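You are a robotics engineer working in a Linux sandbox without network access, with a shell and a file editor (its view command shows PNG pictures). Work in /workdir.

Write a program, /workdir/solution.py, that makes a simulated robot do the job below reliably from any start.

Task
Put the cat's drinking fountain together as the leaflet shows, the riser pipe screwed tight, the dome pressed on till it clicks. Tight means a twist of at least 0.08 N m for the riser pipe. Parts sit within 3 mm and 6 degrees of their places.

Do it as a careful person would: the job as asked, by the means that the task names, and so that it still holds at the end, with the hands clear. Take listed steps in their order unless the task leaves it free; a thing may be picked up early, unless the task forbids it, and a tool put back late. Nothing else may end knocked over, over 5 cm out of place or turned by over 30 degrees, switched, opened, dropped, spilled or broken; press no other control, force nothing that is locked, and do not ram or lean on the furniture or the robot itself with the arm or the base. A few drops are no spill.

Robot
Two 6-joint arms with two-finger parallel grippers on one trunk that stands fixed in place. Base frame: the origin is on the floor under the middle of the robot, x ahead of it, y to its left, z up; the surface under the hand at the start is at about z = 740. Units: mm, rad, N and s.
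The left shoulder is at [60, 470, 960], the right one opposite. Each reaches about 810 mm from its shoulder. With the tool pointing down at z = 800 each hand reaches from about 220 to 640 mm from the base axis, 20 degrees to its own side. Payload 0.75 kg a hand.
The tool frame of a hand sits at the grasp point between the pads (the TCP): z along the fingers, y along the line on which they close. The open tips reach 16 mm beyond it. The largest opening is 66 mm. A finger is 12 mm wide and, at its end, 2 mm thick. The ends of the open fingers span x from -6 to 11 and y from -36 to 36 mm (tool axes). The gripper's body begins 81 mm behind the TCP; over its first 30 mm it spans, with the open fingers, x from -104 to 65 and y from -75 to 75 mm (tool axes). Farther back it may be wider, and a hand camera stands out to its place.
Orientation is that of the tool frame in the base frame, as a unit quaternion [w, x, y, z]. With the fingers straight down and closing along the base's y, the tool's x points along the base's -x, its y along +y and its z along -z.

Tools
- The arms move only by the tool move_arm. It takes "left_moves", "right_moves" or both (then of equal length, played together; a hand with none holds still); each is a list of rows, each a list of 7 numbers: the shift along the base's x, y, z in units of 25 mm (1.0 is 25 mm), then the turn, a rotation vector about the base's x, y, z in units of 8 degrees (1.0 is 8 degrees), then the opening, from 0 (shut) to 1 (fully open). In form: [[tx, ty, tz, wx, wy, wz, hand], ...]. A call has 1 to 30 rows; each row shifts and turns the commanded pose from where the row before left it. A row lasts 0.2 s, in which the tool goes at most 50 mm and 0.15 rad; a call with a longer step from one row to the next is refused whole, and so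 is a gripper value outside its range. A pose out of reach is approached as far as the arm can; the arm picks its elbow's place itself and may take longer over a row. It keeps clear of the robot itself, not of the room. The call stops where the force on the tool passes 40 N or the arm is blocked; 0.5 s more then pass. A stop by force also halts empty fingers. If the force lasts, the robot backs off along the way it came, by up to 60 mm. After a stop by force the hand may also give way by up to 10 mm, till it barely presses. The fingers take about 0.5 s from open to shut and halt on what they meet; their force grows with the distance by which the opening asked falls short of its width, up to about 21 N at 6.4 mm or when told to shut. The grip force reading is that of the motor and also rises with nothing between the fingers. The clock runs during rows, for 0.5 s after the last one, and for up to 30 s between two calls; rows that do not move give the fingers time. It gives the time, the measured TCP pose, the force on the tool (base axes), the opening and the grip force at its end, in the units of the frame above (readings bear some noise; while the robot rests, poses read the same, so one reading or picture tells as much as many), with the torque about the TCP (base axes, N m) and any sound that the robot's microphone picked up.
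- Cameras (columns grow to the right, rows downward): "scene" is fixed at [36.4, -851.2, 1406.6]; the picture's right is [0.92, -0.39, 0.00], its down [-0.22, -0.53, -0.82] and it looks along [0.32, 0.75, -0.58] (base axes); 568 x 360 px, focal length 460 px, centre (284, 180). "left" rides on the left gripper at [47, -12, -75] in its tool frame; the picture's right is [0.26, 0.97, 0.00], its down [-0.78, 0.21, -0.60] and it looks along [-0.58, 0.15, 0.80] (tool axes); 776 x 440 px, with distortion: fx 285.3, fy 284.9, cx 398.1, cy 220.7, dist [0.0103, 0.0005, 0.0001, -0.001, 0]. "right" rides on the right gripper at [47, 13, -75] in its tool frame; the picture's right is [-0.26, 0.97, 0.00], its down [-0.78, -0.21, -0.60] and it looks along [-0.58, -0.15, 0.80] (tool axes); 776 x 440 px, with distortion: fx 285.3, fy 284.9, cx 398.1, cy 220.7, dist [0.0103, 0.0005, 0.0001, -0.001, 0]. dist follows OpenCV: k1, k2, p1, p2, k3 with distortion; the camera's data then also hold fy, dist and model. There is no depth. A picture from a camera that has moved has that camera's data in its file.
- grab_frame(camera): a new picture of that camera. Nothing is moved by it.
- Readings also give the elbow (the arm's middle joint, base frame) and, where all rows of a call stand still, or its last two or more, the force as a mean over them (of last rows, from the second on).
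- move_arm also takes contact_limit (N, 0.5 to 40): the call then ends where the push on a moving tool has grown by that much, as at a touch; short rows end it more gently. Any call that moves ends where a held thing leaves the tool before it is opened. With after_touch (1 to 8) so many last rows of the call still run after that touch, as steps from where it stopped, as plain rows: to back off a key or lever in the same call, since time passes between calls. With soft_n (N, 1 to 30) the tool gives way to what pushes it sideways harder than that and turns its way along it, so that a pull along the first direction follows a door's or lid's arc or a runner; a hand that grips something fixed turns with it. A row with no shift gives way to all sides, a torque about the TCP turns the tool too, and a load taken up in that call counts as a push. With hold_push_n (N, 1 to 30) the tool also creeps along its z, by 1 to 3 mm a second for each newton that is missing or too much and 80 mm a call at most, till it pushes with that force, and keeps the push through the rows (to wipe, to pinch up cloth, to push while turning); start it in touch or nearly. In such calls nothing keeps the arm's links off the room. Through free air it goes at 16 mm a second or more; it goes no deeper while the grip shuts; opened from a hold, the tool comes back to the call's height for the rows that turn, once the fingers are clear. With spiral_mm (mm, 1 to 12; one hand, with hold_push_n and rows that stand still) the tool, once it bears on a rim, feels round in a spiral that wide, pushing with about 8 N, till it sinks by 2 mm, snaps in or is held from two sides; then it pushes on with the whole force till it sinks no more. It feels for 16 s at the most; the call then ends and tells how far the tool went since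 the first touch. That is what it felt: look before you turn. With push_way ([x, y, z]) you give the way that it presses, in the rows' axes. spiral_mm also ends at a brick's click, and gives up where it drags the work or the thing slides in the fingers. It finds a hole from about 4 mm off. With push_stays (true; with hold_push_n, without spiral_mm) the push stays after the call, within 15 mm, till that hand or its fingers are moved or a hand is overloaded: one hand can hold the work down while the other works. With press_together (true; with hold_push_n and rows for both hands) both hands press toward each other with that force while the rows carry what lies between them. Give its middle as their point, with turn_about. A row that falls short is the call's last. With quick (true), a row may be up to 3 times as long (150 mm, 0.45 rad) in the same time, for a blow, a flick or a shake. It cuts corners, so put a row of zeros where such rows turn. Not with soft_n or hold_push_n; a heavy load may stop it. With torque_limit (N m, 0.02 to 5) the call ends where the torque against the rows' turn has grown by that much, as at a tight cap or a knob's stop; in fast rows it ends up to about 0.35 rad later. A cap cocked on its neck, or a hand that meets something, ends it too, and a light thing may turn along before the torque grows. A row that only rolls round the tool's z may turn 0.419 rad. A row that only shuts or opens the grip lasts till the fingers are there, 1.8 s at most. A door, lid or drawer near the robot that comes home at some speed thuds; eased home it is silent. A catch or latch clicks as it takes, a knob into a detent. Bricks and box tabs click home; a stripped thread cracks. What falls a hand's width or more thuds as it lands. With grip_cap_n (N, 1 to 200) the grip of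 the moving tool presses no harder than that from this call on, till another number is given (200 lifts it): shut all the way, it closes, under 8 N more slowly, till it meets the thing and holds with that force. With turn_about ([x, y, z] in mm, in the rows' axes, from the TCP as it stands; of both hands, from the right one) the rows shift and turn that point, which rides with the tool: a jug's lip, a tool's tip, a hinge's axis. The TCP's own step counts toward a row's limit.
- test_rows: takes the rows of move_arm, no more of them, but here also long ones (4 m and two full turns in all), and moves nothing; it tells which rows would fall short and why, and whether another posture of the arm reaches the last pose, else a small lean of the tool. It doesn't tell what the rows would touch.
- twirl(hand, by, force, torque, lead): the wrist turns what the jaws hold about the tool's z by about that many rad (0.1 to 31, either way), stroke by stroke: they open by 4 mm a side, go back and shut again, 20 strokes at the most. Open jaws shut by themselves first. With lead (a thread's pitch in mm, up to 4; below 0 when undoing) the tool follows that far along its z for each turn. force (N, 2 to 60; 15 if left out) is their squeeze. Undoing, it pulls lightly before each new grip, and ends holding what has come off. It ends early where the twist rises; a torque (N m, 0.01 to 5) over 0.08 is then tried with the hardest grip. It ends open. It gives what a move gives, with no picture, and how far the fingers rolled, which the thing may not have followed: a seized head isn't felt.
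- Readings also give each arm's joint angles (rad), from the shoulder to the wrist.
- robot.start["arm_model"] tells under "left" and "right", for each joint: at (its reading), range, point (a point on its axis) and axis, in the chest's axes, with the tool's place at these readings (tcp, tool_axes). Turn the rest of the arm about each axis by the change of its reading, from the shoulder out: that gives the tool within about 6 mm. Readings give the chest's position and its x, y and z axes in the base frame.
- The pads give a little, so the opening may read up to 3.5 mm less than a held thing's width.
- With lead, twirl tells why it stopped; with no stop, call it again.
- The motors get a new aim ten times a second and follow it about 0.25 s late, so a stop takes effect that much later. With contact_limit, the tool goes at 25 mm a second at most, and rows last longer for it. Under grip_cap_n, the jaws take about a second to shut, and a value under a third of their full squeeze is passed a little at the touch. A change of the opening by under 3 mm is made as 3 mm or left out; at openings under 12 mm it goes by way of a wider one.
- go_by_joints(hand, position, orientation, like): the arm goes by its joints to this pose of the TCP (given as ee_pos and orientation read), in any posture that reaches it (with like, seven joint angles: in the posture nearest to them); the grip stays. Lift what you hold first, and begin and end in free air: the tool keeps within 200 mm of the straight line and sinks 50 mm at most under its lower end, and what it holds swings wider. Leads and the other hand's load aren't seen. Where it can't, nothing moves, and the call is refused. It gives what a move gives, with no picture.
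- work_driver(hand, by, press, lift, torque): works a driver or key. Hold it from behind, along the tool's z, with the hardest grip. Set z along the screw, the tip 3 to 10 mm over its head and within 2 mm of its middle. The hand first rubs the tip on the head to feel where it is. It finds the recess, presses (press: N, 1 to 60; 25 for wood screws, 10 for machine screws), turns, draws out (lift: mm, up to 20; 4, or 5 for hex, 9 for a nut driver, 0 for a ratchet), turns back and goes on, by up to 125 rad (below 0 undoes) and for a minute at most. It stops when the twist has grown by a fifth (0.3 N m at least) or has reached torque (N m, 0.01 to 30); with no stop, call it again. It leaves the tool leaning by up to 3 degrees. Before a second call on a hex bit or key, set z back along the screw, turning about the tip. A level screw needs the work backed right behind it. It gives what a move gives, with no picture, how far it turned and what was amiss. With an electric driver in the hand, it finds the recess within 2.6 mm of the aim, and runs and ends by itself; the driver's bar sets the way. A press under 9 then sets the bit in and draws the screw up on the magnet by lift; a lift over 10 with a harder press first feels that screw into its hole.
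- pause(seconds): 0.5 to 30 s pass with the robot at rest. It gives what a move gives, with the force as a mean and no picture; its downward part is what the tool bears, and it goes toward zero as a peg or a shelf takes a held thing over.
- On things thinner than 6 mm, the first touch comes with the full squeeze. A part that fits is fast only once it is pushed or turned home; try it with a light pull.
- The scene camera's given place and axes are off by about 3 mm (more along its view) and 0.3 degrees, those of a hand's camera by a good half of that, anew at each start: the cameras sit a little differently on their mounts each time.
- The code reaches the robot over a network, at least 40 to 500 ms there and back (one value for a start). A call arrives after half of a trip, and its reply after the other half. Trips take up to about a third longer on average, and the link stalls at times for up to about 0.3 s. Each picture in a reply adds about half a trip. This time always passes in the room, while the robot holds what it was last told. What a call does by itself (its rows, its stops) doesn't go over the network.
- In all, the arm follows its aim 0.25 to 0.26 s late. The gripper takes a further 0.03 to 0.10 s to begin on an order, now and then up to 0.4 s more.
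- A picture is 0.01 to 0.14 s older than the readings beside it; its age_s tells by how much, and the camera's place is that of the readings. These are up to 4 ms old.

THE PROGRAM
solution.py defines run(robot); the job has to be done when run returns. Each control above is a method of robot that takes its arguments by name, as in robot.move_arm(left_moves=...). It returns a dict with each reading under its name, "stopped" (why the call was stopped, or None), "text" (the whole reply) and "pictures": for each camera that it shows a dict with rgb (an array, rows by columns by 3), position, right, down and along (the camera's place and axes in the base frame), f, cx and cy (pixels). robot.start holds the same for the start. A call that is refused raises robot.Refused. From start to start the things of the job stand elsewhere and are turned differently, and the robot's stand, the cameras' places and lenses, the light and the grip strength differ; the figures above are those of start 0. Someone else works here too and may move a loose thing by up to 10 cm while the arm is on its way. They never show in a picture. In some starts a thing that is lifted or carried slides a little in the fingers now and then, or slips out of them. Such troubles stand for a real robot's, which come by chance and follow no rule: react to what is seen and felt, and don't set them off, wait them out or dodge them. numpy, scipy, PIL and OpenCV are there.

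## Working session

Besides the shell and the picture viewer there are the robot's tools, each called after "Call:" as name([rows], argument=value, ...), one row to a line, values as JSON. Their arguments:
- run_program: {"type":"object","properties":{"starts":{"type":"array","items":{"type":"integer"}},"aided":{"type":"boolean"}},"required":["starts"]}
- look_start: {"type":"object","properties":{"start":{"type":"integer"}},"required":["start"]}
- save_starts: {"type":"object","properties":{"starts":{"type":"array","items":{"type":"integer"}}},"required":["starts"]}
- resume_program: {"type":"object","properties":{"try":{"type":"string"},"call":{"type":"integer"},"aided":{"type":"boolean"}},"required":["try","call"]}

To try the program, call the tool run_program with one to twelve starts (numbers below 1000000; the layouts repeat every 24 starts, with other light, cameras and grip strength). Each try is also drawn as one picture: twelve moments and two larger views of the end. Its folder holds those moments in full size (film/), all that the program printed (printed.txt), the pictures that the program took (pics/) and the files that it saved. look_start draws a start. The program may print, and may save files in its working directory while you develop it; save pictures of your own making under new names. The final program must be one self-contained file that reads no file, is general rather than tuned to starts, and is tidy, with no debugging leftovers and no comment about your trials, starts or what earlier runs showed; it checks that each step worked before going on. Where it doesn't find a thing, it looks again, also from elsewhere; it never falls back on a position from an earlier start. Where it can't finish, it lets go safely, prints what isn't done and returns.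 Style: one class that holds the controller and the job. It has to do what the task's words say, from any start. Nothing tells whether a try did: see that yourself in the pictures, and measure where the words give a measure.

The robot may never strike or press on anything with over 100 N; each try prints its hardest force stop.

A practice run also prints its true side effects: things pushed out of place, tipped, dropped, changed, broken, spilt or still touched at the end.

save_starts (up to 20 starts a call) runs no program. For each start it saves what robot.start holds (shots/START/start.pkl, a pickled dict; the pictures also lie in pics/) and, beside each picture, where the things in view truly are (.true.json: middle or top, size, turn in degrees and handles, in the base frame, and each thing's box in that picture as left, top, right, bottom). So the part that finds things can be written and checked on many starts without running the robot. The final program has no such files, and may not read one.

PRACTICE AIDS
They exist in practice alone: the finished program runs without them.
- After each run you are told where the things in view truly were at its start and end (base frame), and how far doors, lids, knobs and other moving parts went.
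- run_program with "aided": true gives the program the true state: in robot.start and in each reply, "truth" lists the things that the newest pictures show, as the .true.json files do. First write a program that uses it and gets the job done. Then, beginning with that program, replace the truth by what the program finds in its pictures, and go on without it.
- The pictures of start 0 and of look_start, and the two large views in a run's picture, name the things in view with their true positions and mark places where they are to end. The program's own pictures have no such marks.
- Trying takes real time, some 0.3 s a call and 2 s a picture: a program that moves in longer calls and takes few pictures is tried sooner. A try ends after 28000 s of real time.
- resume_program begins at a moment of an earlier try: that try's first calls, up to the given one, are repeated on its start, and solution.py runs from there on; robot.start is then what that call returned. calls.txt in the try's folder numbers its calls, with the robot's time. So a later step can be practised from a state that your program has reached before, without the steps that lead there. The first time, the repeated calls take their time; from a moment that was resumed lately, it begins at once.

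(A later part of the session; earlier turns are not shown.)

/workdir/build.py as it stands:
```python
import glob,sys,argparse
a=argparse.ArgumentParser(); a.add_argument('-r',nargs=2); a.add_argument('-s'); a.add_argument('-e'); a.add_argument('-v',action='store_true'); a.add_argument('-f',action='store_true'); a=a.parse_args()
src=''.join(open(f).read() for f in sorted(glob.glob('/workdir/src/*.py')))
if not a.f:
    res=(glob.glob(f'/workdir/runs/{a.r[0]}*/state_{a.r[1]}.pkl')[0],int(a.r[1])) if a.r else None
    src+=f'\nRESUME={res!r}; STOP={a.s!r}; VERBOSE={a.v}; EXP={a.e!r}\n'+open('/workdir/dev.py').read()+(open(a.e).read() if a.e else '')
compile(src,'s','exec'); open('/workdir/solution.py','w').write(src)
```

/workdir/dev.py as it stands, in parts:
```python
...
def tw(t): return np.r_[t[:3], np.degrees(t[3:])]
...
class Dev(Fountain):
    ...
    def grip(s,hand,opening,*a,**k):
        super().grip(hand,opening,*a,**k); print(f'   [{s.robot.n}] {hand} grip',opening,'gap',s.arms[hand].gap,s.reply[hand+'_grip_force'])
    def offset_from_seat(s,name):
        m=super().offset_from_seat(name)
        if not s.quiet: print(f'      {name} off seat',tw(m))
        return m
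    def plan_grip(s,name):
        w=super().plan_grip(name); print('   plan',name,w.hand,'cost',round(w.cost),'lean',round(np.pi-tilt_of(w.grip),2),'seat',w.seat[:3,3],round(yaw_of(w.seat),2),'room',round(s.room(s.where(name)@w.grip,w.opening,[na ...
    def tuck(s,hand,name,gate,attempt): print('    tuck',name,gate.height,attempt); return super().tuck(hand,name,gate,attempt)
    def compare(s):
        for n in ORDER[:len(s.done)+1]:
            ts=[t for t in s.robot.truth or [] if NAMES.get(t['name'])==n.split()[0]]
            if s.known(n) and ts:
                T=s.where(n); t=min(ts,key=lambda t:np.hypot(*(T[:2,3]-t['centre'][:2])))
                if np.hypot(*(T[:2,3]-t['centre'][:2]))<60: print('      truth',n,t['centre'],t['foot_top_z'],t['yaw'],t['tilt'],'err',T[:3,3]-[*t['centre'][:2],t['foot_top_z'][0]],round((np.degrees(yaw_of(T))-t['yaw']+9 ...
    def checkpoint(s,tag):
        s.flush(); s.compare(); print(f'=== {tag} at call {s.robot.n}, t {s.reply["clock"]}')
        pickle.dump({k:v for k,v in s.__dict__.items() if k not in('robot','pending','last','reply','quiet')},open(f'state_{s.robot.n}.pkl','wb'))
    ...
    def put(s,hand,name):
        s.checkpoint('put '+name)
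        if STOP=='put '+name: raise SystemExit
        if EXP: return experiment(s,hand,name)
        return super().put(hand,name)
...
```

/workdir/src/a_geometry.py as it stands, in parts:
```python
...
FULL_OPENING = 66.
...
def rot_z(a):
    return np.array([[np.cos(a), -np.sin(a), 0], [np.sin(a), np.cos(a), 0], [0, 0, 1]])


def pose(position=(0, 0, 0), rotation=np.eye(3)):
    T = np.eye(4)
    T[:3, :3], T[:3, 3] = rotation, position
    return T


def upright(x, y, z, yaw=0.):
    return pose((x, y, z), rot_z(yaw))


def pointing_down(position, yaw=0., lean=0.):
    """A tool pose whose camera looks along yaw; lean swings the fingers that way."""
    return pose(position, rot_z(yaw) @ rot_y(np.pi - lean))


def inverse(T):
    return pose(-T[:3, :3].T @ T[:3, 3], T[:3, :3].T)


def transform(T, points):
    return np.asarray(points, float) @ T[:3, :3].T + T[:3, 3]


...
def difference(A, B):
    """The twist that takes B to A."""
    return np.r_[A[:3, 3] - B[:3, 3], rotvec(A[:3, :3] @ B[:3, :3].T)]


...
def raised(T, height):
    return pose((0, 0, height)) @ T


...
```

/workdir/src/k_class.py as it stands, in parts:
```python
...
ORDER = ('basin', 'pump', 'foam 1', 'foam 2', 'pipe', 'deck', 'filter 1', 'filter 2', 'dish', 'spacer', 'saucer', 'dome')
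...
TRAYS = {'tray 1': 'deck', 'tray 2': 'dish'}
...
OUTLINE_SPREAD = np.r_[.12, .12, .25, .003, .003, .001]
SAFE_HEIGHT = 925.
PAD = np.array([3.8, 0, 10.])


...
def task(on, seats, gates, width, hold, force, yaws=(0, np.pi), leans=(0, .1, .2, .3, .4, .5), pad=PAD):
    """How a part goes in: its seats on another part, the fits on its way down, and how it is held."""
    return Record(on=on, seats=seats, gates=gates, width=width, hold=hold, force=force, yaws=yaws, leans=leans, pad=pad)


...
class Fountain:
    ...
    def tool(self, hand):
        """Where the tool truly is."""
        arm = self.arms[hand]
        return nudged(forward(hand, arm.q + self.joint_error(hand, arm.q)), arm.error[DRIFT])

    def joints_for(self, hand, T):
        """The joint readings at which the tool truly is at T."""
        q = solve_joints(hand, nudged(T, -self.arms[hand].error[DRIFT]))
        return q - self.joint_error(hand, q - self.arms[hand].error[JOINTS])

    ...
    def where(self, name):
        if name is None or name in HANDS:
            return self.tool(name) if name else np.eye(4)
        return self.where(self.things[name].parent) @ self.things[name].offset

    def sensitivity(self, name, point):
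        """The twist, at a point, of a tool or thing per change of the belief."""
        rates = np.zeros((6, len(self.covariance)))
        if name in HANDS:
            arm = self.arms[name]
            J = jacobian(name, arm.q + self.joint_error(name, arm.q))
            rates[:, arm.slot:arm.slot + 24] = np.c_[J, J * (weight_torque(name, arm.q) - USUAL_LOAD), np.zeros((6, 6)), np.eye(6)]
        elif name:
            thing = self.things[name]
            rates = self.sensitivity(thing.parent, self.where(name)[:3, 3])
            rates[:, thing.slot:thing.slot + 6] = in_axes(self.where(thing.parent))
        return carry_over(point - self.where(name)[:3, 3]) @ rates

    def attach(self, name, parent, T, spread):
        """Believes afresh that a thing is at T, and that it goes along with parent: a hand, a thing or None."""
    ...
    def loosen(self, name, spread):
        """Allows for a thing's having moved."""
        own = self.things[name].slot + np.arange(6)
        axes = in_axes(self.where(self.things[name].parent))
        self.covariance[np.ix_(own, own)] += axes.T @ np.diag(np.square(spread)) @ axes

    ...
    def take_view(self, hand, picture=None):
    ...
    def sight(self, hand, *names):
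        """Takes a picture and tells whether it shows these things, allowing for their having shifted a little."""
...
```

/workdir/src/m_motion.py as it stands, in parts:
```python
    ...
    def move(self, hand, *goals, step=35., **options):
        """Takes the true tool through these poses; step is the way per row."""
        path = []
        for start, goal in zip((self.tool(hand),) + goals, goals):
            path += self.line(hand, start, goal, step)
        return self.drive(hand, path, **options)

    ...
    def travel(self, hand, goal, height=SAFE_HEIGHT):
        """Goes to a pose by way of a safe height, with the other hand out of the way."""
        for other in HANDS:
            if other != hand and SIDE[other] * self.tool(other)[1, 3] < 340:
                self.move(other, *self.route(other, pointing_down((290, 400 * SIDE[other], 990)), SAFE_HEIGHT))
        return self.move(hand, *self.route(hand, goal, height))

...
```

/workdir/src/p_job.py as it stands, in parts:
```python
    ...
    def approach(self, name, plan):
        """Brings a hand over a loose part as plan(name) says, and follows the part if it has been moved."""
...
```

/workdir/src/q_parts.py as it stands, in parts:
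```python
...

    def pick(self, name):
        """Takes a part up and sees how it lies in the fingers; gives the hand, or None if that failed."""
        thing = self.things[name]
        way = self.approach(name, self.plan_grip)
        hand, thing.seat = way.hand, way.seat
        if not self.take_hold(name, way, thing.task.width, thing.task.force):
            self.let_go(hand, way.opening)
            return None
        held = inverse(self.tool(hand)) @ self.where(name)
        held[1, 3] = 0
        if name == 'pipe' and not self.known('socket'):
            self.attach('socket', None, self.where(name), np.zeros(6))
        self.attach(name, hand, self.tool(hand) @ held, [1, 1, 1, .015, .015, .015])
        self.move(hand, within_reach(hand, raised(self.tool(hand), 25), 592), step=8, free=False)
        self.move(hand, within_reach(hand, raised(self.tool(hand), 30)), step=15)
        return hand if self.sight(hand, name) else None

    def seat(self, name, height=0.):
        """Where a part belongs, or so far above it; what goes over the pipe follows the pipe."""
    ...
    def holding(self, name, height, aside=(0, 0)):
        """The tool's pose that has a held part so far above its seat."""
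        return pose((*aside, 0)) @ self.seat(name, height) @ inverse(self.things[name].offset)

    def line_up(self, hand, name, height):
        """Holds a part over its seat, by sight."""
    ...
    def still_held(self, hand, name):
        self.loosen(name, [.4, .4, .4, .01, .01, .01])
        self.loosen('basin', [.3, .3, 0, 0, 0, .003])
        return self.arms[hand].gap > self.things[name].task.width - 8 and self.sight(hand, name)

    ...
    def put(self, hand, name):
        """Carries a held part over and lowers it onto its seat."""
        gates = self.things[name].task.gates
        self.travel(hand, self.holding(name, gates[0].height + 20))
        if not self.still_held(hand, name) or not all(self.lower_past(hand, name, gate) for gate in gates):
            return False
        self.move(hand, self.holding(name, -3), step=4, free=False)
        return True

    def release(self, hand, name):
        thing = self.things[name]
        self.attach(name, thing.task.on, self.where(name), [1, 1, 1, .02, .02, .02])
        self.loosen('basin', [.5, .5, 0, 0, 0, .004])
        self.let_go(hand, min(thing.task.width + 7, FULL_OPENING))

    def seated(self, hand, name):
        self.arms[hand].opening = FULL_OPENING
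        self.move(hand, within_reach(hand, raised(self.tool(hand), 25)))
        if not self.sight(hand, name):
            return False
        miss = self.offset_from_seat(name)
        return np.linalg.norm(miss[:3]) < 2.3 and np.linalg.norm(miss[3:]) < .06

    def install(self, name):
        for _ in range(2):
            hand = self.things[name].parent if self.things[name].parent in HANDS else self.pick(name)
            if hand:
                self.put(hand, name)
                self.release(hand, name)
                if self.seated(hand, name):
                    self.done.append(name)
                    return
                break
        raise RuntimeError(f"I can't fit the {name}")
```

View /workdir/pics/a.png

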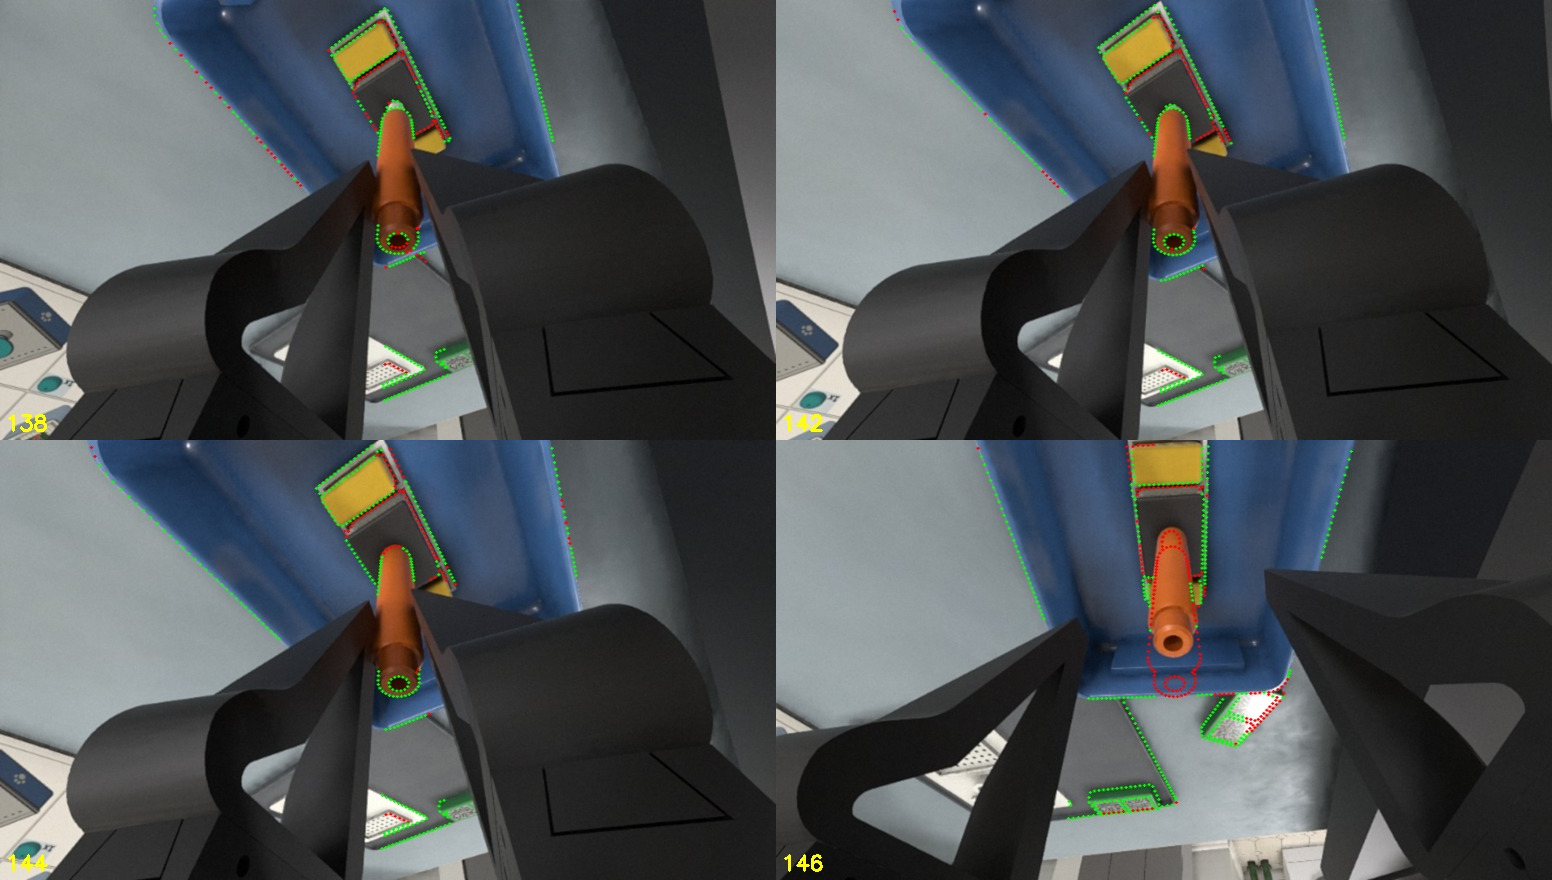

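```bash
cd /workdir; cat > e1.py <<'E'
def experiment(s,hand,name):
    s.quiet=True
    s.travel(hand, s.holding(name, 30)); s.still_held(hand,name)
    s.line_up(hand,name,14)
    s.move(hand,s.holding(name,2),step=2,free=False); s.still_held(hand,name); print(tw(s.offset_from_seat(name)))
    s.checkpoint('on stud')
    def tr():
        s.take_view(hand); return [(t['centre'],t['foot_top_z'][0],t['yaw'],t['tilt']) for t in s.robot.truth if t['name'] in('riser pipe','water pump')]
    for k in range(8):
        s.things[name].seat=s.things[name].seat@upright(0,0,0,-.33)
        s.move(hand,s.holding(name,1),step=15,free=False)
        print(k,'q',s.arms[hand].q[5].round(3),tw(s.offset_from_seat(name)),s.reply[hand+'_contact_force'],s.reply[hand+'_wrist_torque'],tr())
    s.checkpoint('twirled')
    raise SystemExit
E
python build.py -r 019 136 -e e1.py
```

```text
(no output)
```

Call:
resume_program(try="019_start0", call=136, aided=true)

```text
start 0: the program ran to its end; ended at 273 s after 24 calls; force stops 0; side effects: cf riser is still touched; picture: runs/021_start0/film.png
truly, at the start (base frame, mm): fountain basin middle [585.0, -87.0, 771.0], turned 80.0 degrees; water pump middle [485.0, 124.0, 764.0], turned -82.0 degrees; foam block middle [426.0, 218.0, 759.0], turned 63.0 degrees; foam block middle [417.0, 107.0, 759.0], turned -84.0 degrees; filter deck middle [603.0, 207.0, 752.0], turned -90.0 degrees; carbon filter middle [452.0, 300.0, 751.0], turned -93.0 degrees; carbon filter middle [273.0, 160.0, 747.0], turned 143.0 degrees; drinking dish middle [600.0, -373.0, 757.0], turned -90.0 degrees; spacer middle [325.0, -378.0, 751.0], turned 77.0 degrees; cascade saucer middle [448.0, -301.0, 753.0], turned -90.0 degrees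; riser pipe middle [423.0, -395.0, 791.0], turned -90.0 degrees; bubbler dome middle [445.0, -465.0, 755.0], turned -90.0 degrees; dish tray middle [535.0, -373.0, 749.0], turned -90.0 degrees; filter tray middle [535.0, 207.0, 745.0], turned -90.0 degrees
truly, at the end (base frame, mm): fountain basin middle [295.0, -33.0, 771.0], turned 78.0 degrees; water pump middle [295.0, -33.0, 767.0], turned 76.0 degrees; foam block middle [302.0, 1.0, 761.0], turned -102.0 degrees; foam block middle [288.0, -67.0, 761.0], turned -102.0 degrees; filter deck middle [603.0, 207.0, 752.0], turned -90.0 degrees; carbon filter middle [452.0, 300.0, 751.0], turned -93.0 degrees; carbon filter middle [273.0, 160.0, 747.0], turned 143.0 degrees; drinking dish middle [600.0, -373.0, 757.0], turned -90.0 degrees; spacer middle [325.0, -378.0, 751.0], turned 77.0 degrees; cascade saucer middle [448.0, -301.0, 753.0], turned -90.0 degrees; riser pipe middle [295.0, -35.0, 829.0], turned 168.0 degrees; bubbler dome middle [445.0, -465.0, 755.0], turned -90.0 degrees; filter tray middle [535.0, 207.0, 745.0], turned -90.0 degrees; dish tray middle [535.0, -373.0, 749.0], turned -90.0 degrees
 -60.0, 0)]
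1 q 0.688 [ 1.5  1.6  3.3  0.2 -0.1  0.2] [-1.9, -6.0, -0.1] [0.06, -0.08, 0.09] [([295.0, -33.0, 767.0], 746.0, 77.0, 1), ([296.0, -33.0, 829.0], 782.0, -79.0, 1)]
2 q 1.027 [ 1.6  0.9  3.2  0.1 -0.3  0.2] [-3.1, -6.7, 1.2] [0.04, -0.14, 0.13] [([295.0, -33.0, 767.0], 746.0, 77.0, 1), ([296.0, -34.0, 829.0], 782.0, -97.0, 1)]
3 q 1.368 [ 1.6  0.3  3.2 -0.  -0.2 -0.1] [-3.1, -7.3, 0.6] [-0.06, -0.08, 0.13] [([295.0, -33.0, 767.0], 746.0, 77.0, 1), ([296.0, -34.0, 829.0], 782.0, -117.0, 1)]
4 q 1.693 [ 1.8  0.8  3.4  0.  -0.2  0.1] [-4.7, -7.8, 1.4] [-0.15, -0.01, 0.1] [([295.0, -33.0, 767.0], 746.0, 77.0, 1), ([296.0, -34.0, 830.0], 782.0, -135.0, 1)]
5 q 2.025 [ 1.6 -0.1  2.9 -0.2 -0.2 -0. ] [-4.1, -7.5, 2.0] [-0.11, -0.08, 0.11] [([295.0, -33.0, 767.0], 746.0, 77.0, 1), ([296.0, -34.0, 829.0], 782.0, -154.0, 1)]
6 q 2.35 [ 1.3 -0.7  3.  -0.1 -0.3  0.1] [-4.0, -6.2, -0.4] [-0.08, -0.06, 0.14] [([295.0, -33.0, 767.0], 746.0, 77.0, 1), ([296.0, -35.0, 829.0], 782.0, -173.0, 2)]
7 q 2.675 [ 0.6 -1.2  3.  -0.2 -0.3  0.1] [-3.1, -6.1, 0.7] [-0.13, -0.05, 0.1] [([295.0, -33.0, 767.0], 746.0, 76.0, 2), ([295.0, -35.0, 829.0], 782.0, 168.0, 2)]
      truth basin [295.0, -33.0, 771.0] [740.0, 802.0] 78.0 0 err [ 4.9  0.9 -0.2] 0.7
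      truth pump [295.0, -33.0, 767.0] [746.0, 788.0] 76.0 2 err [5.3 1.  1. ] 2.3
      truth foam 1 [302.0, 1.0, 761.0] [746.0, 776.0] -102.0 0 err [4.9 1.8 1.2] 0.3
      truth foam 2 [288.0, -67.0, 761.0] [746.0, 776.0] -102.0 0 err [5.3 2.  1.3] 0.3
      truth pipe [295.0, -35.0, 829.0] [782.0, 877.0] 168.0 2 err [5.4 1.  0.4] 89.2
=== twirled at call 160, t 272.8
      truth basin [295.0, -33.0, 771.0] [740.0, 802.0] 78.0 0 err [ 4.9  0.9 -0.2] 0.7
      truth pump [295.0, -33.0, 767.0] [746.0, 788.0] 76.0 2 err [5.3 1.  1. ] 2.3
      truth foam 1 [302.0, 1.0, 761.0] [746.0, 776.0] -102.0 0 err [4.9 1.8 1.2] 0.3
      truth foam 2 [288.0, -67.0, 761.0] [746.0, 776.0] -102.0 0 err [5.3 2.  1.3] 0.3
      truth pipe [295.0, -35.0, 829.0] [782.0, 877.0] 168.0 2 err [5.4 1.  0.4] 89.2
=== end at call 160, t 272.8
[ 28.8  -2.8  -1.8 -61.3  -0.7 -23.3   0.    0.3  -0.1   3.1   1.5   0.   -0.1   2.3  -1.2   2.3   0.2  -1.6  -0.    0.    0.    0.    0.    0. ] [ 2.4 -0.3 -0.1 -4.7 -3.1  1.2  2.9 14.5  7.   1.1  1.3  2.6]
[ -3.4  -7.6   4.9  18.1 -34.8 -52.9   0.    0.1   0.8   4.7   0.5   0.   -1.1   0.5   0.6  -0.4  -1.1   0.1  -0.   -0.1   0.2  -0.2  -0.   -0. ] [ 0.7 -3.5 -1.6 -2.6  1.2 -3.3  4.2 11.5  9.7  1.1  2.9  6.1]
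```

```bash
cd /workdir; cat runs/021_start0/printed.txt | grep -v "truth" | cut -c1-300 | head -70
```

```text
=== pipe at call 136, t 243.4
=== put pipe at call 136, t 243.4
[-0.4  0.6  3.8 -0.1  0.1 -0.1]
=== on stud at call 144, t 255.3
0 q 0.351 [ 0.9  2.9  3.3  0.7 -0.2  0.1] [0.3, 0.2, 4.3] [0.07, -0.13, 0.08] [([295.0, -32.0, 767.0], 746.0, 78.0, 0), ([295.0, -32.0, 829.0], 782.0, -60.0, 0)]
1 q 0.688 [ 1.5  1.6  3.3  0.2 -0.1  0.2] [-1.9, -6.0, -0.1] [0.06, -0.08, 0.09] [([295.0, -33.0, 767.0], 746.0, 77.0, 1), ([296.0, -33.0, 829.0], 782.0, -79.0, 1)]
2 q 1.027 [ 1.6  0.9  3.2  0.1 -0.3  0.2] [-3.1, -6.7, 1.2] [0.04, -0.14, 0.13] [([295.0, -33.0, 767.0], 746.0, 77.0, 1), ([296.0, -34.0, 829.0], 782.0, -97.0, 1)]
3 q 1.368 [ 1.6  0.3  3.2 -0.  -0.2 -0.1] [-3.1, -7.3, 0.6] [-0.06, -0.08, 0.13] [([295.0, -33.0, 767.0], 746.0, 77.0, 1), ([296.0, -34.0, 829.0], 782.0, -117.0, 1)]
4 q 1.693 [ 1.8  0.8  3.4  0.  -0.2  0.1] [-4.7, -7.8, 1.4] [-0.15, -0.01, 0.1] [([295.0, -33.0, 767.0], 746.0, 77.0, 1), ([296.0, -34.0, 830.0], 782.0, -135.0, 1)]
5 q 2.025 [ 1.6 -0.1  2.9 -0.2 -0.2 -0. ] [-4.1, -7.5, 2.0] [-0.11, -0.08, 0.11] [([295.0, -33.0, 767.0], 746.0, 77.0, 1), ([296.0, -34.0, 829.0], 782.0, -154.0, 1)]
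6 q 2.35 [ 1.3 -0.7  3.  -0.1 -0.3  0.1] [-4.0, -6.2, -0.4] [-0.08, -0.06, 0.14] [([295.0, -33.0, 767.0], 746.0, 77.0, 1), ([296.0, -35.0, 829.0], 782.0, -173.0, 2)]
7 q 2.675 [ 0.6 -1.2  3.  -0.2 -0.3  0.1] [-3.1, -6.1, 0.7] [-0.13, -0.05, 0.1] [([295.0, -33.0, 767.0], 746.0, 76.0, 2), ([295.0, -35.0, 829.0], 782.0, 168.0, 2)]
=== twirled at call 160, t 272.8
=== end at call 160, t 272.8
[ 28.8  -2.8  -1.8 -61.3  -0.7 -23.3   0.    0.3  -0.1   3.1   1.5   0.   -0.1   2.3  -1.2   2.3   0.2  -1.6  -0.    0.    0.    0.    0.    0. ] [ 2.4 -0.3 -0.1 -4.7 -3.1  1.2  2.9 14.5  7.   1.1  1.3  2.6]
[ -3.4  -7.6   4.9  18.1 -34.8 -52.9   0.    0.1   0.8   4.7   0.5   0.   -1.1   0.5   0.6  -0.4  -1.1   0.1  -0.   -0.1   0.2  -0.2  -0.   -0. ] [ 0.7 -3.5 -1.6 -2.6  1.2 -3.3  4.2 11.5  9.7  1.1  2.9  6.1]
```

```bash
cd /workdir; cat > e1.py <<'E'
def experiment(s,hand,name):
    s.quiet=True; arm=s.arms[hand]
    def tr():
        s.take_view(hand); s.pending=None; return [(t['centre'],t['foot_top_z'][0],t['yaw'],t['tilt']) for t in s.robot.truth if t['name'] in('riser pipe','water pump')]
    over=0
    for stroke in range(4):
        s.attach(name,'pump',s.where(name),[1,1,1,.01,.01,.01])
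        s.grip(hand,26)
        P=s.where(name); G=P@pointing_down((0,0,72))@pose((0,0,-10)); G=G@pose(rotation=rot_z(-2.75-s.joints_for(hand,G)[5]))
        s.move(hand,G); s.sight(hand,name); print('regrip',tw(difference(s.tool(hand),G)),s.reply[hand+'_wrist_torque'],tw(s.offset_from_seat(name)))
        s.move(hand,G)
        s.grip(hand,0)
        for k in range(1,17):
            s.move(hand,raised(G,-.33*k/6.28*1.5)@pose(rotation=rot_z(.33*k)),step=15,free=False)
            tz=s.reply[hand+'_wrist_torque'][2]
            print(k,'q',arm.q[5].round(3),tw(difference(s.tool(hand),G))[:3],s.reply[hand+'_contact_force'],tz,arm.gap,tr() if k%3==1 or tz>.16 else '')
            over+=tz>.2
            if over>4: s.checkpoint('twirled'); raise SystemExit
        held=inverse(G)@P
        s.attach(name,hand,raised(P,-1.3),[1,1,1,.01,.01,.01])
    raise SystemExit
E
python build.py -r 021 144 -e e1.py
```

```text
(no output)
```

Call:
resume_program(try="021_start0", call=144, aided=true)

```text
start 0: the program ran to its end; ended at 410 s after 97 calls; force stops 0; side effects: cf riser is still touched; picture: runs/022_start0/film.png
truly, at the start (base frame, mm): fountain basin middle [585.0, -87.0, 771.0], turned 80.0 degrees; water pump middle [485.0, 124.0, 764.0], turned -82.0 degrees; foam block middle [426.0, 218.0, 759.0], turned 63.0 degrees; foam block middle [417.0, 107.0, 759.0], turned -84.0 degrees; filter deck middle [603.0, 207.0, 752.0], turned -90.0 degrees; carbon filter middle [452.0, 300.0, 751.0], turned -93.0 degrees; carbon filter middle [273.0, 160.0, 747.0], turned 143.0 degrees; drinking dish middle [600.0, -373.0, 757.0], turned -90.0 degrees; spacer middle [325.0, -378.0, 751.0], turned 77.0 degrees; cascade saucer middle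 [448.0, -301.0, 753.0], turned -90.0 degrees; riser pipe middle [423.0, -395.0, 791.0], turned -90.0 degrees; bubbler dome middle [445.0, -465.0, 755.0], turned -90.0 degrees; dish tray middle [535.0, -373.0, 749.0], turned -90.0 degrees; filter tray middle [535.0, 207.0, 745.0], turned -90.0 degrees
truly, at the end (base frame, mm): fountain basin middle [295.0, -33.0, 771.0], turned 78.0 degrees; water pump middle [295.0, -33.0, 766.0], turned 76.0 degrees; foam block middle [302.0, 1.0, 761.0], turned -102.0 degrees; foam block middle [288.0, -66.0, 761.0], turned -102.0 degrees; filter deck middle [603.0, 207.0, 752.0], turned -90.0 degrees; carbon filter middle [452.0, 300.0, 751.0], turned -93.0 degrees; carbon filter middle [273.0, 160.0, 747.0], turned 143.0 degrees; drinking dish middle [600.0, -373.0, 757.0], turned -90.0 degrees; spacer middle [325.0, -378.0, 751.0], turned 77.0 degrees; cascade saucer middle [448.0, -301.0, 753.0], turned -90.0 degrees; riser pipe middle [295.0, -32.0, 826.0], turned 136.0 degrees; bubbler dome middle [445.0, -465.0, 755.0], turned -90.0 degrees; filter tray middle [535.0, 207.0, 745.0], turned -90.0 degrees; dish tray middle [535.0, -373.0, 749.0], turned -90.0 degrees
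 1.2 -0.3 -0.6] [0.4, -0.4, -0.8] 0.07 14.8 
13 q 1.541 [ 1.  -0.5 -0.8] [0.5, -1.4, -1.1] 0.1 14.8 [([295.0, -33.0, 767.0], 746.0, 78.0, 1), ([295.0, -34.0, 826.0], 779.0, -172.0, 1)]
14 q 1.871 [ 1.1 -0.7 -0.8] [-1.6, -4.0, -0.8] 0.1 14.8 
15 q 2.197 [ 1.1 -1.  -0.8] [-1.9, -4.9, -1.0] 0.16 14.8 
16 q 2.525 [ 0.2 -0.3 -0.9] [0.3, -1.4, 0.6] 0.28 14.8 [([295.0, -33.0, 767.0], 746.0, 76.0, 0), ([295.0, -33.0, 826.0], 779.0, 136.0, 0)]
   [228] right grip 26 gap 25.8 0.0
regrip [-1.1 -1.   1.  -0.   0.3 -0.3] [-0.01, -0.06, -0.04] [ 0.7  1.7 -0.2 -0.2  0.1  0. ]
   [233] right grip 0 gap 14.8 20.7
1 q -2.424 [1.1 0.2 1.4] [1.5, 1.7, 4.6] 0.21 14.8 [([295.0, -33.0, 766.0], 746.0, 76.0, 0), ([295.0, -33.0, 826.0], 778.0, 136.0, 0)]
2 q -2.094 [ 0.6 -0.   1.5] [0.1, -0.2, 3.4] 0.23 14.8 [([295.0, -33.0, 766.0], 746.0, 76.0, 0), ([295.0, -33.0, 826.0], 778.0, 136.0, 0)]
3 q -1.766 [0.3 0.1 1.4] [0.8, -0.4, 3.7] 0.26 14.8 [([295.0, -33.0, 766.0], 746.0, 76.0, 0), ([295.0, -33.0, 826.0], 778.0, 136.0, 0)]
4 q -1.433 [ 0.1 -0.1  1.5] [-1.4, -4.0, 1.7] 0.24 14.8 [([295.0, -33.0, 766.0], 746.0, 76.0, 0), ([295.0, -32.0, 826.0], 778.0, 136.0, 0)]
      truth basin [295.0, -33.0, 771.0] [740.0, 802.0] 78.0 0 err [ 4.2 -0.  -0.2] 0.5
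      truth pump [295.0, -33.0, 766.0] [746.0, 787.0] 76.0 0 err [ 4.6 -0.5  0.9] 2.1
      truth foam 1 [302.0, 1.0, 761.0] [746.0, 776.0] -102.0 0 err [3.6 0.  1. ] 0.0
      truth foam 2 [288.0, -66.0, 761.0] [746.0, 776.0] -102.0 0 err [4.5 0.1 1.3] 0.1
      truth pipe [295.0, -32.0, 826.0] [778.0, 873.0] 136.0 0 err [ 5.1 -0.1  1. ] -87.8
=== twirled at call 241, t 409.7
      truth basin [295.0, -33.0, 771.0] [740.0, 802.0] 78.0 0 err [ 4.2 -0.  -0.2] 0.5
      truth pump [295.0, -33.0, 766.0] [746.0, 787.0] 76.0 0 err [ 4.6 -0.5  0.9] 2.1
      truth foam 1 [302.0, 1.0, 761.0] [746.0, 776.0] -102.0 0 err [3.6 0.  1. ] 0.0
      truth foam 2 [288.0, -66.0, 761.0] [746.0, 776.0] -102.0 0 err [4.5 0.1 1.3] 0.1
      truth pipe [295.0, -32.0, 826.0] [778.0, 873.0] 136.0 0 err [ 5.1 -0.1  1. ] -87.8
=== end at call 241, t 409.7
[ 27.8  -1.9  -3.  -60.8  -0.6 -23.    0.    0.2  -0.1   3.3   1.4   0.   -0.1   2.3  -1.2   2.2   0.1  -1.6  -0.   -0.    0.    0.    0.    0. ] [ 2.4 -0.3 -0.1 -4.7 -3.1  1.2  2.9 14.5  7.   1.1  1.3  2.6]
[ -4.2  -9.4   7.3  19.7 -34.1 -53.6   0.    0.2   0.8   6.8   2.2   0.   -1.    0.7   0.6   0.7  -2.6   0.6  -0.   -0.    0.2   0.1   0.3   0.3] [ 0.7 -1.1  3.7 -0.5 -9.5 -3.6  4.2 11.8  7.4  1.5  2.5  6.2]
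```

```bash
cd /workdir; cat runs/022_start0/printed.txt | grep -v "truth" | cut -c1-200 | head -80
```

```text
=== pipe at call 144, t 255.3
=== put pipe at call 144, t 255.3
   [145] right grip 26 gap 25.8 0.0
regrip [ 0.3 -1.3  1.4 -0.3 -0.1 -0.2] [0.04, -0.06, -0.06] [-0.3  1.5  3.8 -0.8  0.1 -0.1]
   [149] right grip 0 gap 14.8 21.0
1 q -2.421 [-1.4 -0.3  0.7] [-0.6, -0.7, 0.2] 0.15 14.8 [([295.0, -33.0, 767.0], 746.0, 78.0, 1), ([295.0, -33.0, 829.0], 782.0, -60.0, 1)]
2 q -2.087 [-1.4 -0.6  0.5] [-3.5, -5.8, 0.6] 0.12 14.8 
3 q -1.761 [-1.2 -0.3  0.4] [-3.1, -4.8, 1.6] 0.15 14.8 
4 q -1.428 [-1.   0.   0.1] [-1.3, -1.9, 2.3] 0.11 14.8 [([295.0, -33.0, 767.0], 746.0, 76.0, 1), ([295.0, -34.0, 829.0], 782.0, -117.0, 1)]
5 q -1.099 [-1.1  0.1  0.2] [-2.7, -6.3, 0.1] 0.08 14.8 
6 q -0.77 [-0.7  0.5  0.1] [1.3, 2.7, 1.0] 0.09 14.8 
7 q -0.441 [-0.1  0.8 -0. ] [2.0, 2.6, 0.5] 0.08 14.8 [([295.0, -33.0, 767.0], 746.0, 76.0, 1), ([295.0, -34.0, 829.0], 781.0, -174.0, 1)]
8 q -0.111 [-0.5  0.1 -0.4] [1.7, 2.7, 0.7] 0.12 14.8 
9 q 0.223 [-0.2  0.5 -0.4] [-3.8, -7.2, -0.7] 0.08 14.8 
10 q 0.547 [-0.1 -0.1 -0.5] [3.3, 5.4, -0.7] 0.1 14.8 [([294.0, -33.0, 767.0], 746.0, 78.0, 1), ([294.0, -34.0, 829.0], 781.0, 130.0, 1)]
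11 q 0.882 [ 0.5 -0.2 -0.6] [-1.6, -5.9, -1.3] 0.11 14.8 
12 q 1.212 [ 0.3 -0.1 -0.7] [-2.3, -5.9, -0.6] 0.1 14.8 
13 q 1.54 [ 0.2 -0.4 -0.6] [-2.1, -5.6, -0.8] 0.1 14.8 [([295.0, -33.0, 767.0], 746.0, 77.0, 1), ([294.0, -34.0, 829.0], 781.0, 74.0, 1)]
14 q 1.873 [ 0.5 -0.7 -0.4] [-2.5, -4.7, 1.0] 0.12 14.8 
15 q 2.203 [ 0.5 -0.7 -0.6] [1.0, -0.9, 0.3] 0.11 14.8 
16 q 2.534 [ 0.5 -0.6 -1. ] [0.2, -1.0, 0.1] 0.15 14.8 [([295.0, -33.0, 767.0], 746.0, 77.0, 0), ([295.0, -33.0, 828.0], 781.0, 17.0, 0)]
   [172] right grip 26 gap 25.8 0.0
regrip [-0.6 -1.3  1.8 -0.4  0.2 -0.1] [-0.02, -0.02, -0.05] [ 0.   1.4  2.3 -0.6  0.3 -0. ]
   [177] right grip 0 gap 14.8 21.1
1 q -2.413 [ 0.4 -0.4 -0. ] [-1.3, -3.4, 0.1] 0.11 14.8 [([295.0, -33.0, 767.0], 746.0, 77.0, 1), ([296.0, -33.0, 828.0], 781.0, -2.0, 1)]
2 q -2.087 [-0.1 -0.6  0.1] [-3.3, -5.9, -1.1] 0.07 14.8 
3 q -1.759 [-0.3 -0.3 -0.3] [-1.4, -2.7, -0.1] 0.11 14.8 
4 q -1.424 [-0.4 -0.5 -0.4] [-2.1, -6.8, -1.9] 0.11 14.8 [([295.0, -33.0, 767.0], 746.0, 77.0, 1), ([295.0, -34.0, 828.0], 781.0, -59.0, 1)]
5 q -1.096 [-0.6  0.3 -0.4] [-1.7, -2.2, -0.5] 0.08 14.8 
6 q -0.773 [-0.2  1.  -0.6] [1.0, 1.4, 0.0] 0.07 14.8 
7 q -0.445 [-0.5  1.3 -0.7] [-1.2, -2.2, -1.7] 0.12 14.8 [([294.0, -33.0, 767.0], 746.0, 78.0, 0), ([295.0, -33.0, 828.0], 780.0, -116.0, 0)]
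8 q -0.115 [-0.   1.5 -0.7] [4.3, 5.8, -0.5] 0.1 14.8 
9 q 0.216 [ 0.2  1.8 -0.9] [3.5, 1.8, -1.7] 0.1 14.8 
10 q 0.545 [ 0.2  1.2 -0.8] [-0.9, -1.3, -1.4] 0.12 14.8 [([295.0, -32.0, 767.0], 746.0, 78.0, 0), ([295.0, -33.0, 828.0], 780.0, -173.0, 1)]
11 q 0.877 [ 0.7  0.2 -1.3] [0.8, -0.2, -1.9] 0.14 14.8 
12 q 1.21 [ 1.   0.5 -1.4] [-0.1, -0.9, -0.3] 0.15 14.8 
13 q 1.549 [ 0.8  0.2 -1.4] [-2.2, -5.4, -0.5] 0.07 14.8 [([295.0, -33.0, 767.0], 746.0, 77.0, 0), ([295.0, -33.0, 827.0], 780.0, 129.0, 0)]
14 q 1.873 [ 1.1 -0.1 -1.4] [-2.6, -4.3, -1.8] 0.09 14.8 
15 q 2.202 [ 0.9 -0.1 -1.3] [-1.5, -5.9, -1.7] 0.09 14.8 
16 q 2.531 [ 0.9  0.4 -1. ] [-2.2, -5.1, -0.6] 0.12 14.8 [([295.0, -32.0, 767.0], 747.0, 77.0, 0), ([295.0, -32.0, 828.0], 780.0, 72.0, 0)]
   [200] right grip 26 gap 25.8 0.0
regrip [-0.   0.4  0.7  0.3  0.1 -0.3] [0.04, -0.07, -0.08] [ 0.4  1.8  1.  -0.3  0.   0. ]
   [205] right grip 0 gap 14.8 20.8
1 q -2.419 [-0.1 -0.9  0.4] [-2.2, -5.1, 0.4] 0.09 14.8 [([295.0, -33.0, 767.0], 746.0, 78.0, 1), ([295.0, -33.0, 827.0], 779.0, 54.0, 1)]
2 q -2.094 [-0.2 -0.5  0.4] [-0.3, -1.4, 2.0] 0.11 14.8 
3 q -1.759 [-0.2 -0.6  0.3] [-0.7, -1.5, 0.1] 0.12 14.8 
4 q -1.434 [-0.2  0.2  0.1] [-0.2, -1.6, 0.3] 0.1 14.8 [([295.0, -32.0, 767.0], 746.0, 77.0, 1), ([296.0, -33.0, 827.0], 779.0, -3.0, 1)]
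5 q -1.101 [-0.3  0.4 -0. ] [2.4, 2.5, -1.4] 0.11 14.8 
6 q -0.775 [-0.2 -0.1 -0. ] [-0.5, -2.4, -0.4] 0.11 14.8 
7 q -0.443 [-0.2  0.8 -0.6] [2.3, 2.0, -0.2] 0.13 14.8 [([295.0, -32.0, 767.0], 746.0, 77.0, 0), ([295.0, -33.0, 826.0], 779.0, -59.0, 1)]
8 q -0.113 [ 0.4  1.4 -0.7] [3.7, 5.7, -0.3] 0.06 14.8 
9 q 0.22 [ 0.   0.8 -0.7] [-0.8, -1.8, -2.5] 0.08 14.8 
10 q 0.545 [ 0.9  0.4 -0.4] [-0.2, -1.5, -2.1] 0.07 14.8 [([295.0, -33.0, 767.0], 746.0, 77.0, 1), ([295.0, -33.0, 826.0], 779.0, -116.0, 1)]
11 q 0.878 [ 1.4  0.2 -0.6] [2.6, 2.6, -2.0] 0.08 14.8 
12 q 1.213 [ 1.2 -0.3 -0.6] [0.4, -0.4, -0.8] 0.07 14.8 
13 q 1.541 [ 1.  -0.5 -0.8] [0.5, -1.4, -1.1] 0.1 14.8 [([295.0, -33.0, 767.0], 746.0, 78.0, 1), ([295.0, -34.0, 826.0], 779.0, -172.0, 1)]
14 q 1.871 [ 1.1 -0.7 -0.8] [-1.6, -4.0, -0.8] 0.1 14.8 
15 q 2.197 [ 1.1 -1.  -0.8] [-1.9, -4.9, -1.0] 0.16 14.8 
16 q 2.525 [ 0.2 -0.3 -0.9] [0.3, -1.4, 0.6] 0.28 14.8 [([295.0, -33.0, 767.0], 746.0, 76.0, 0), ([295.0, -33.0, 826.0], 779.0, 136.0, 0)]
   [228] right grip 26 gap 25.8 0.0
regrip [-1.1 -1.   1.  -0.   0.3 -0.3] [-0.01, -0.06, -0.04] [ 0.7  1.7 -0.2 -0.2  0.1  0. ]
   [233] right grip 0 gap 14.8 20.7
1 q -2.424 [1.1 0.2 1.4] [1.5, 1.7, 4.6] 0.21 14.8 [([295.0, -33.0, 766.0], 746.0, 76.0, 0), ([295.0, -33.0, 826.0], 778.0, 136.0, 0)]
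2 q -2.094 [ 0.6 -0.   1.5] [0.1, -0.2, 3.4] 0.23 14.8 [([295.0, -33.0, 766.0], 746.0, 76.0, 0), ([295.0, -33.0, 826.0], 778.0, 136.0, 0)]
3 q -1.766 [0.3 0.1 1.4] [0.8, -0.4, 3.7] 0.26 14.8 [([295.0, -33.0, 766.0], 746.0, 76.0, 0), ([295.0, -33.0, 826.0], 778.0, 136.0, 0)]
4 q -1.433 [ 0.1 -0.1  1.5] [-1.4, -4.0, 1.7] 0.24 14.8 [([295.0, -33.0, 766.0], 746.0, 76.0, 0), ([295.0, -32.0, 826.0], 778.0, 136.0, 0)]
=== twirled at call 241, t 409.7
=== end at call 241, t 409.7
[ 27.8  -1.9  -3.  -60.8  -0.6 -23.    0.    0.2  -0.1   3.3   1.4   0.   -0.1   2.3  -1.2   2.2   0.1  -1.6  -0.   -0.    0.    0.    0.    0. ] [ 2.4 -0.3 -0.1 -4.7 -3.1  1.2  2.9 14.5  7.   1.1  1.
[ -4.2  -9.4   7.3  19.7 -34.1 -53.6   0.    0.2   0.8   6.8   2.2   0.   -1.    0.7   0.6   0.7  -2.6   0.6  -0.   -0.    0.2   0.1   0.3   0.3] [ 0.7 -1.1  3.7 -0.5 -9.5 -3.6  4.2 11.8  7.4  1.5  2.
```

```bash
cd /workdir
python - <<'E'
p='src/q_parts.py'; s=open(p).read()
a=s.index("    def release(")
s=s[:a]+'''    def twist(self, hand, grip, rolls):
        """Rolls the hand on to these angles from a pose; gives the mean of the twist read at each."""
        readings = []
        for roll in rolls:
            self.move(hand, raised(grip, -roll * PITCH / 6.28) @ pose(rotation=rot_z(roll)), step=20, free=False)
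            readings.append(-self.tool(hand)[:3, 2] @ self.reply[hand + '_wrist_torque'])
        return np.mean(readings)

    def screw(self, hand, name):
        """Turns the pipe home, stroke by stroke, in a grip that slips before the thread would strip."""
        self.attach(name, 'pump', self.where(name), [1, 1, 1, .02, .02, .02])
        steps, friction, force = .1 * np.arange(1, 6), [], 16
        for _ in range(8):
            self.grip(hand, 26)
            for _ in range(2):
                grip = pointing_down(transform(self.where(name), self.things[name].task.hold)) @ pose((0, 0, -PAD[2]))
                grip = grip @ pose(rotation=rot_z(-2.4 - self.joints_for(hand, grip)[5]))
                self.move(hand, grip @ pose(rotation=rot_z(-.4)))
                self.loosen(name, [.3, .3, 1, .01, .01, 0])
                if not self.sight(hand, name):
                    return False
                if np.linalg.norm(transform(self.where(name), (0, 0, 82)) - self.tool(hand)[:3, 3]) < 3:
                    break
            friction.append(self.twist(hand, grip, steps[::2] - .5))
            self.grip(hand, 0, force)
            for roll in np.arange(1, 5) * 1.15:
                if self.twist(hand, grip, [roll]) > np.mean(friction) + .07:
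                    twist = self.twist(hand, grip, roll + steps) - np.mean(friction)
                    if twist > TIGHT + .025:
                        return True
                    if twist > TIGHT - .01:
                        force += 3
                        break
        return False

'''+s[a:]
s=s.replace("""                self.put(hand, name)
                self.release(hand, name)
""","""                fitted = self.put(hand, name)
                if fitted and name == 'pipe':
                    fitted = self.screw(hand, name)
                self.release(hand, name)
""").replace("if self.seated(hand, name):","if self.seated(hand, name) and fitted:")
s=s.replace("""        self.attach(name, thing.task.on, self.where(name), [1, 1, 1, .02, .02, .02])
        self.loosen('basin'""","""        self.attach(name, thing.task.on, self.where(name), [1, 1, 1, .02, .02, .02])
        self.loosen('basin'""")
s=s.replace("""        self.move(hand, self.holding(name, -3), step=4, free=False)
        return True
""","""        if name != 'pipe':
            self.move(hand, self.holding(name, -3), step=4, free=False)
        return True
""")
s=s.replace("""        thing = self.things[name]
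        way = self.approach(name, self.plan_grip)
""","""        thing = self.things[name]
        if name in TRAYS.values():
            self.look_ahead(name)
        way = self.approach(name, self.plan_grip)
""")
s=s.replace("""    def pick(self, name):""","""    def look_ahead(self, name):
        \"\"\"Sights the pipe from where the hand will be with a part that hides it.\"\"\"
        way = self.plan_grip(name)
        self.things[name].seat, self.arms[way.hand].opening = way.seat, FULL_OPENING
        self.travel(way.hand, self.seat(name, self.things[name].task.gates[0].height + 10) @ way.grip)
        if not self.sight(way.hand, 'pipe'):
            raise RuntimeError("I can't see the pipe")

    def pick(self, name):""")
open(p,'w').write(s)
p='src/k_class.py'; s=open(p).read()
s=s.replace("SAFE_HEIGHT = 925.\n","SAFE_HEIGHT = 925.\nPITCH, TIGHT = 1.5, .08\n")
open(p,'w').write(s)
p='dev.py'; s=open(p).read()
s=s.replace("    def compare(s):","""    def twist(s,*a):
        q=s.quiet; s.quiet=True; t=super().twist(*a); s.quiet=q; print(f'      [{s.robot.n}] twist',np.round(a[2][-1],2),round(t,3)); return t
    def compare(s):""")
s=s.replace("for n in ORDER[:len(s.done)+1]:","for n in ORDER[:len(s.done)+1][-3:]:")
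open(p,'w').write(s)
E
grep -n "def travel" -A12 src/m_motion.py | head -5; python build.py -r 019 136 -s "put deck"
```

```text
83:    def travel(self, hand, goal, height=SAFE_HEIGHT):
84-        """Goes to a pose by way of a safe height, with the other hand out of the way."""
85-        for other in HANDS:
86-            if other != hand and SIDE[other] * self.tool(other)[1, 3] < 340:
87-                self.move(other, *self.route(other, pointing_down((290, 400 * SIDE[other], 990)), SAFE_HEIGHT))
```

Call:
resume_program(try="019_start0", call=136, aided=true)

```text
start 0: the program ran to its end; ended at 402 s after 83 calls; force stops 0; side effects: cf deck is still touched; picture: runs/023_start0/film.png
truly, at the start (base frame, mm): fountain basin middle [585.0, -87.0, 771.0], turned 80.0 degrees; water pump middle [485.0, 124.0, 764.0], turned -82.0 degrees; foam block middle [426.0, 218.0, 759.0], turned 63.0 degrees; foam block middle [417.0, 107.0, 759.0], turned -84.0 degrees; filter deck middle [603.0, 207.0, 752.0], turned -90.0 degrees; carbon filter middle [452.0, 300.0, 751.0], turned -93.0 degrees; carbon filter middle [273.0, 160.0, 747.0], turned 143.0 degrees; drinking dish middle [600.0, -373.0, 757.0], turned -90.0 degrees; spacer middle [325.0, -378.0, 751.0], turned 77.0 degrees; cascade saucer middle [448.0, -301.0, 753.0], turned -90.0 degrees; riser pipe middle [423.0, -395.0, 791.0], turned -90.0 degrees; bubbler dome middle [445.0, -465.0, 755.0], turned -90.0 degrees; dish tray middle [535.0, -373.0, 749.0], turned -90.0 degrees; filter tray middle [535.0, 207.0, 745.0], turned -90.0 degrees
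truly, at the end (base frame, mm): fountain basin middle [295.0, -33.0, 771.0], turned 78.0 degrees; water pump middle [295.0, -33.0, 766.0], turned 76.0 degrees; foam block middle [302.0, 1.0, 761.0], turned -102.0 degrees; foam block middle [288.0, -66.0, 761.0], turned -102.0 degrees; filter deck middle [601.0, 209.0, 793.0], turned -90.0 degrees; carbon filter middle [452.0, 300.0, 751.0], turned -93.0 degrees; carbon filter middle [273.0, 160.0, 747.0], turned 143.0 degrees; drinking dish middle [600.0, -373.0, 757.0], turned -90.0 degrees; spacer middle [325.0, -378.0, 751.0], turned 77.0 degrees; cascade saucer middle [448.0, -301.0, 753.0], turned -90.0 degrees; riser pipe middle [295.0, -33.0, 826.0], turned 142.0 degrees; bubbler dome middle [445.0, -465.0, 755.0], turned -90.0 degrees; filter tray middle [535.0, 207.0, 745.0], turned -90.0 degrees; dish tray middle [535.0, -373.0, 749.0], turned -90.0 degrees; fountain leaflet middle [810.0, -88.0, 873.0], turned -91.0 degrees
truth pipe [295.0, -33.0, 826.0] [778.0, 873.0] 142.0 0 err [4.4 1.1 1.7] 86.1
      truth deck [603.0, 207.0, 752.0] [744.0, 761.0] -90.0 0 err [3.  1.9 0.1] 0.3
=== deck at call 207, t 379.6
   plan deck left cost 34 lean 0.2 seat [ 0.  0. 40.] 0.0 room 50 6.3
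   [208] right at [ 291.9 -400.7  989.6] miss [ 1.7 -0.8 -0.2 -0.  -0.4 -0.4] gap 66.1 F [4.5, 2.4, 0.9] t 383.6 
   [209] left at [301.4 -35.9 908.7] miss [ 1.1 -2.5  2.4  0.  -0.3  0.3] gap 66.1 F [-0.2, -2.2, 2.8] t 387.9 
   [210] left saw basin:141/0.81 deck:50/1.00 saucer:54/0.98 pipe:56/1.00 foam 1:20/1.00 foam 2:22/0.77 S 8 cam [-0.7  0.5  0.8 -0.   0.  -0. ]
   plan deck left cost 34 lean 0.2 seat [ 0.  0. 40.] 0.0 room 50 6.3
   [211] left at [609.4 203.5 816.8] miss [ 1.9 -3.8  4.7 -0.6 -1.1  0. ] gap 66.1 F [-5.8, 2.6, 0.5] t 393.7 
   [212] left saw deck:440/0.96 S 3 cam [-0.2 -0.1 -0.3  0.  -0.1  0. ]
   [213] left at [605.3 207.5 780.4] miss [-2.1 -0.5 -1.4 -0.3 -0.1 -0.3] gap 46.1 F [-11.1, 5.2, 1.2] t 395.7 
   [214] left saw deck:420/0.87 S 1 cam [-0.   0.  -0.1 -0.  -0.   0. ]
   [215] left at [607.3 207.2 766.4] miss [-0.2 -0.6 -1.3 -0.   0.2  0.2] gap 45.8 F [-10.4, 4.4, 5.2] t 397.6 
   [216] left grip 0 gap 29.0 21.5
   [217] left at [607.5 208.7 785.3] miss [-1.5  1.2 -6.5  0.4  0.5 -0.2] gap 29.0 F [2.5, -1.4, -4.8] t 400.6 
   [218] left at [605. 210. 807.] miss [-2.6  1.4 -8.2  0.4  0.6 -0.1] gap 29.0 F [-0.5, -0.1, -5.3] t 402.3 
   [219] left saw deck:362/0.73 S 5 cam [-0.  0. -0.  0.  0.  0.]
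      truth foam 2 [288.0, -66.0, 761.0] [746.0, 776.0] -102.0 0 err [4.4 0.6 1. ] -0.1
      truth pipe [295.0, -33.0, 826.0] [778.0, 873.0] 142.0 0 err [4.4 0.9 1.5] 86.1
      truth deck [601.0, 209.0, 793.0] [782.0, 804.0] -90.0 1 err [2.9 2.4 2.7] -0.0
=== put deck at call 219, t 402.3
      truth foam 2 [288.0, -66.0, 761.0] [746.0, 776.0] -102.0 0 err [4.4 0.6 1. ] -0.1
      truth pipe [295.0, -33.0, 826.0] [778.0, 873.0] 142.0 0 err [4.4 0.9 1.5] 86.1
      truth deck [601.0, 209.0, 793.0] [782.0, 804.0] -90.0 1 err [2.9 2.4 2.7] -0.0
=== end at call 219, t 402.3
[ 27.8  -2.4  -1.9 -60.8  -1.3 -23.5   0.    0.2  -0.2   3.    0.9   0.    0.    2.3  -1.3   2.3  -0.1  -1.5  -0.1  -0.   -0.1  -0.1  -0.7   0. ] [ 0.  -6.6 -0.1  0.7 -0.1  1.8  2.9 16.2  7.8  1.3  2.9  2.8]
[ -4.4  -8.2   5.3  20.  -33.7 -54.1   0.    0.1   1.    5.7   1.3   0.   -1.    0.7   0.5   0.8  -2.2   0.6  -0.   -0.    0.    0.1   0.    0. ] [ 3.4 -3.9  0.7 -3.4  1.2 -0.1  3.6  9.4  8.8  1.1  3.5  4.9]
```

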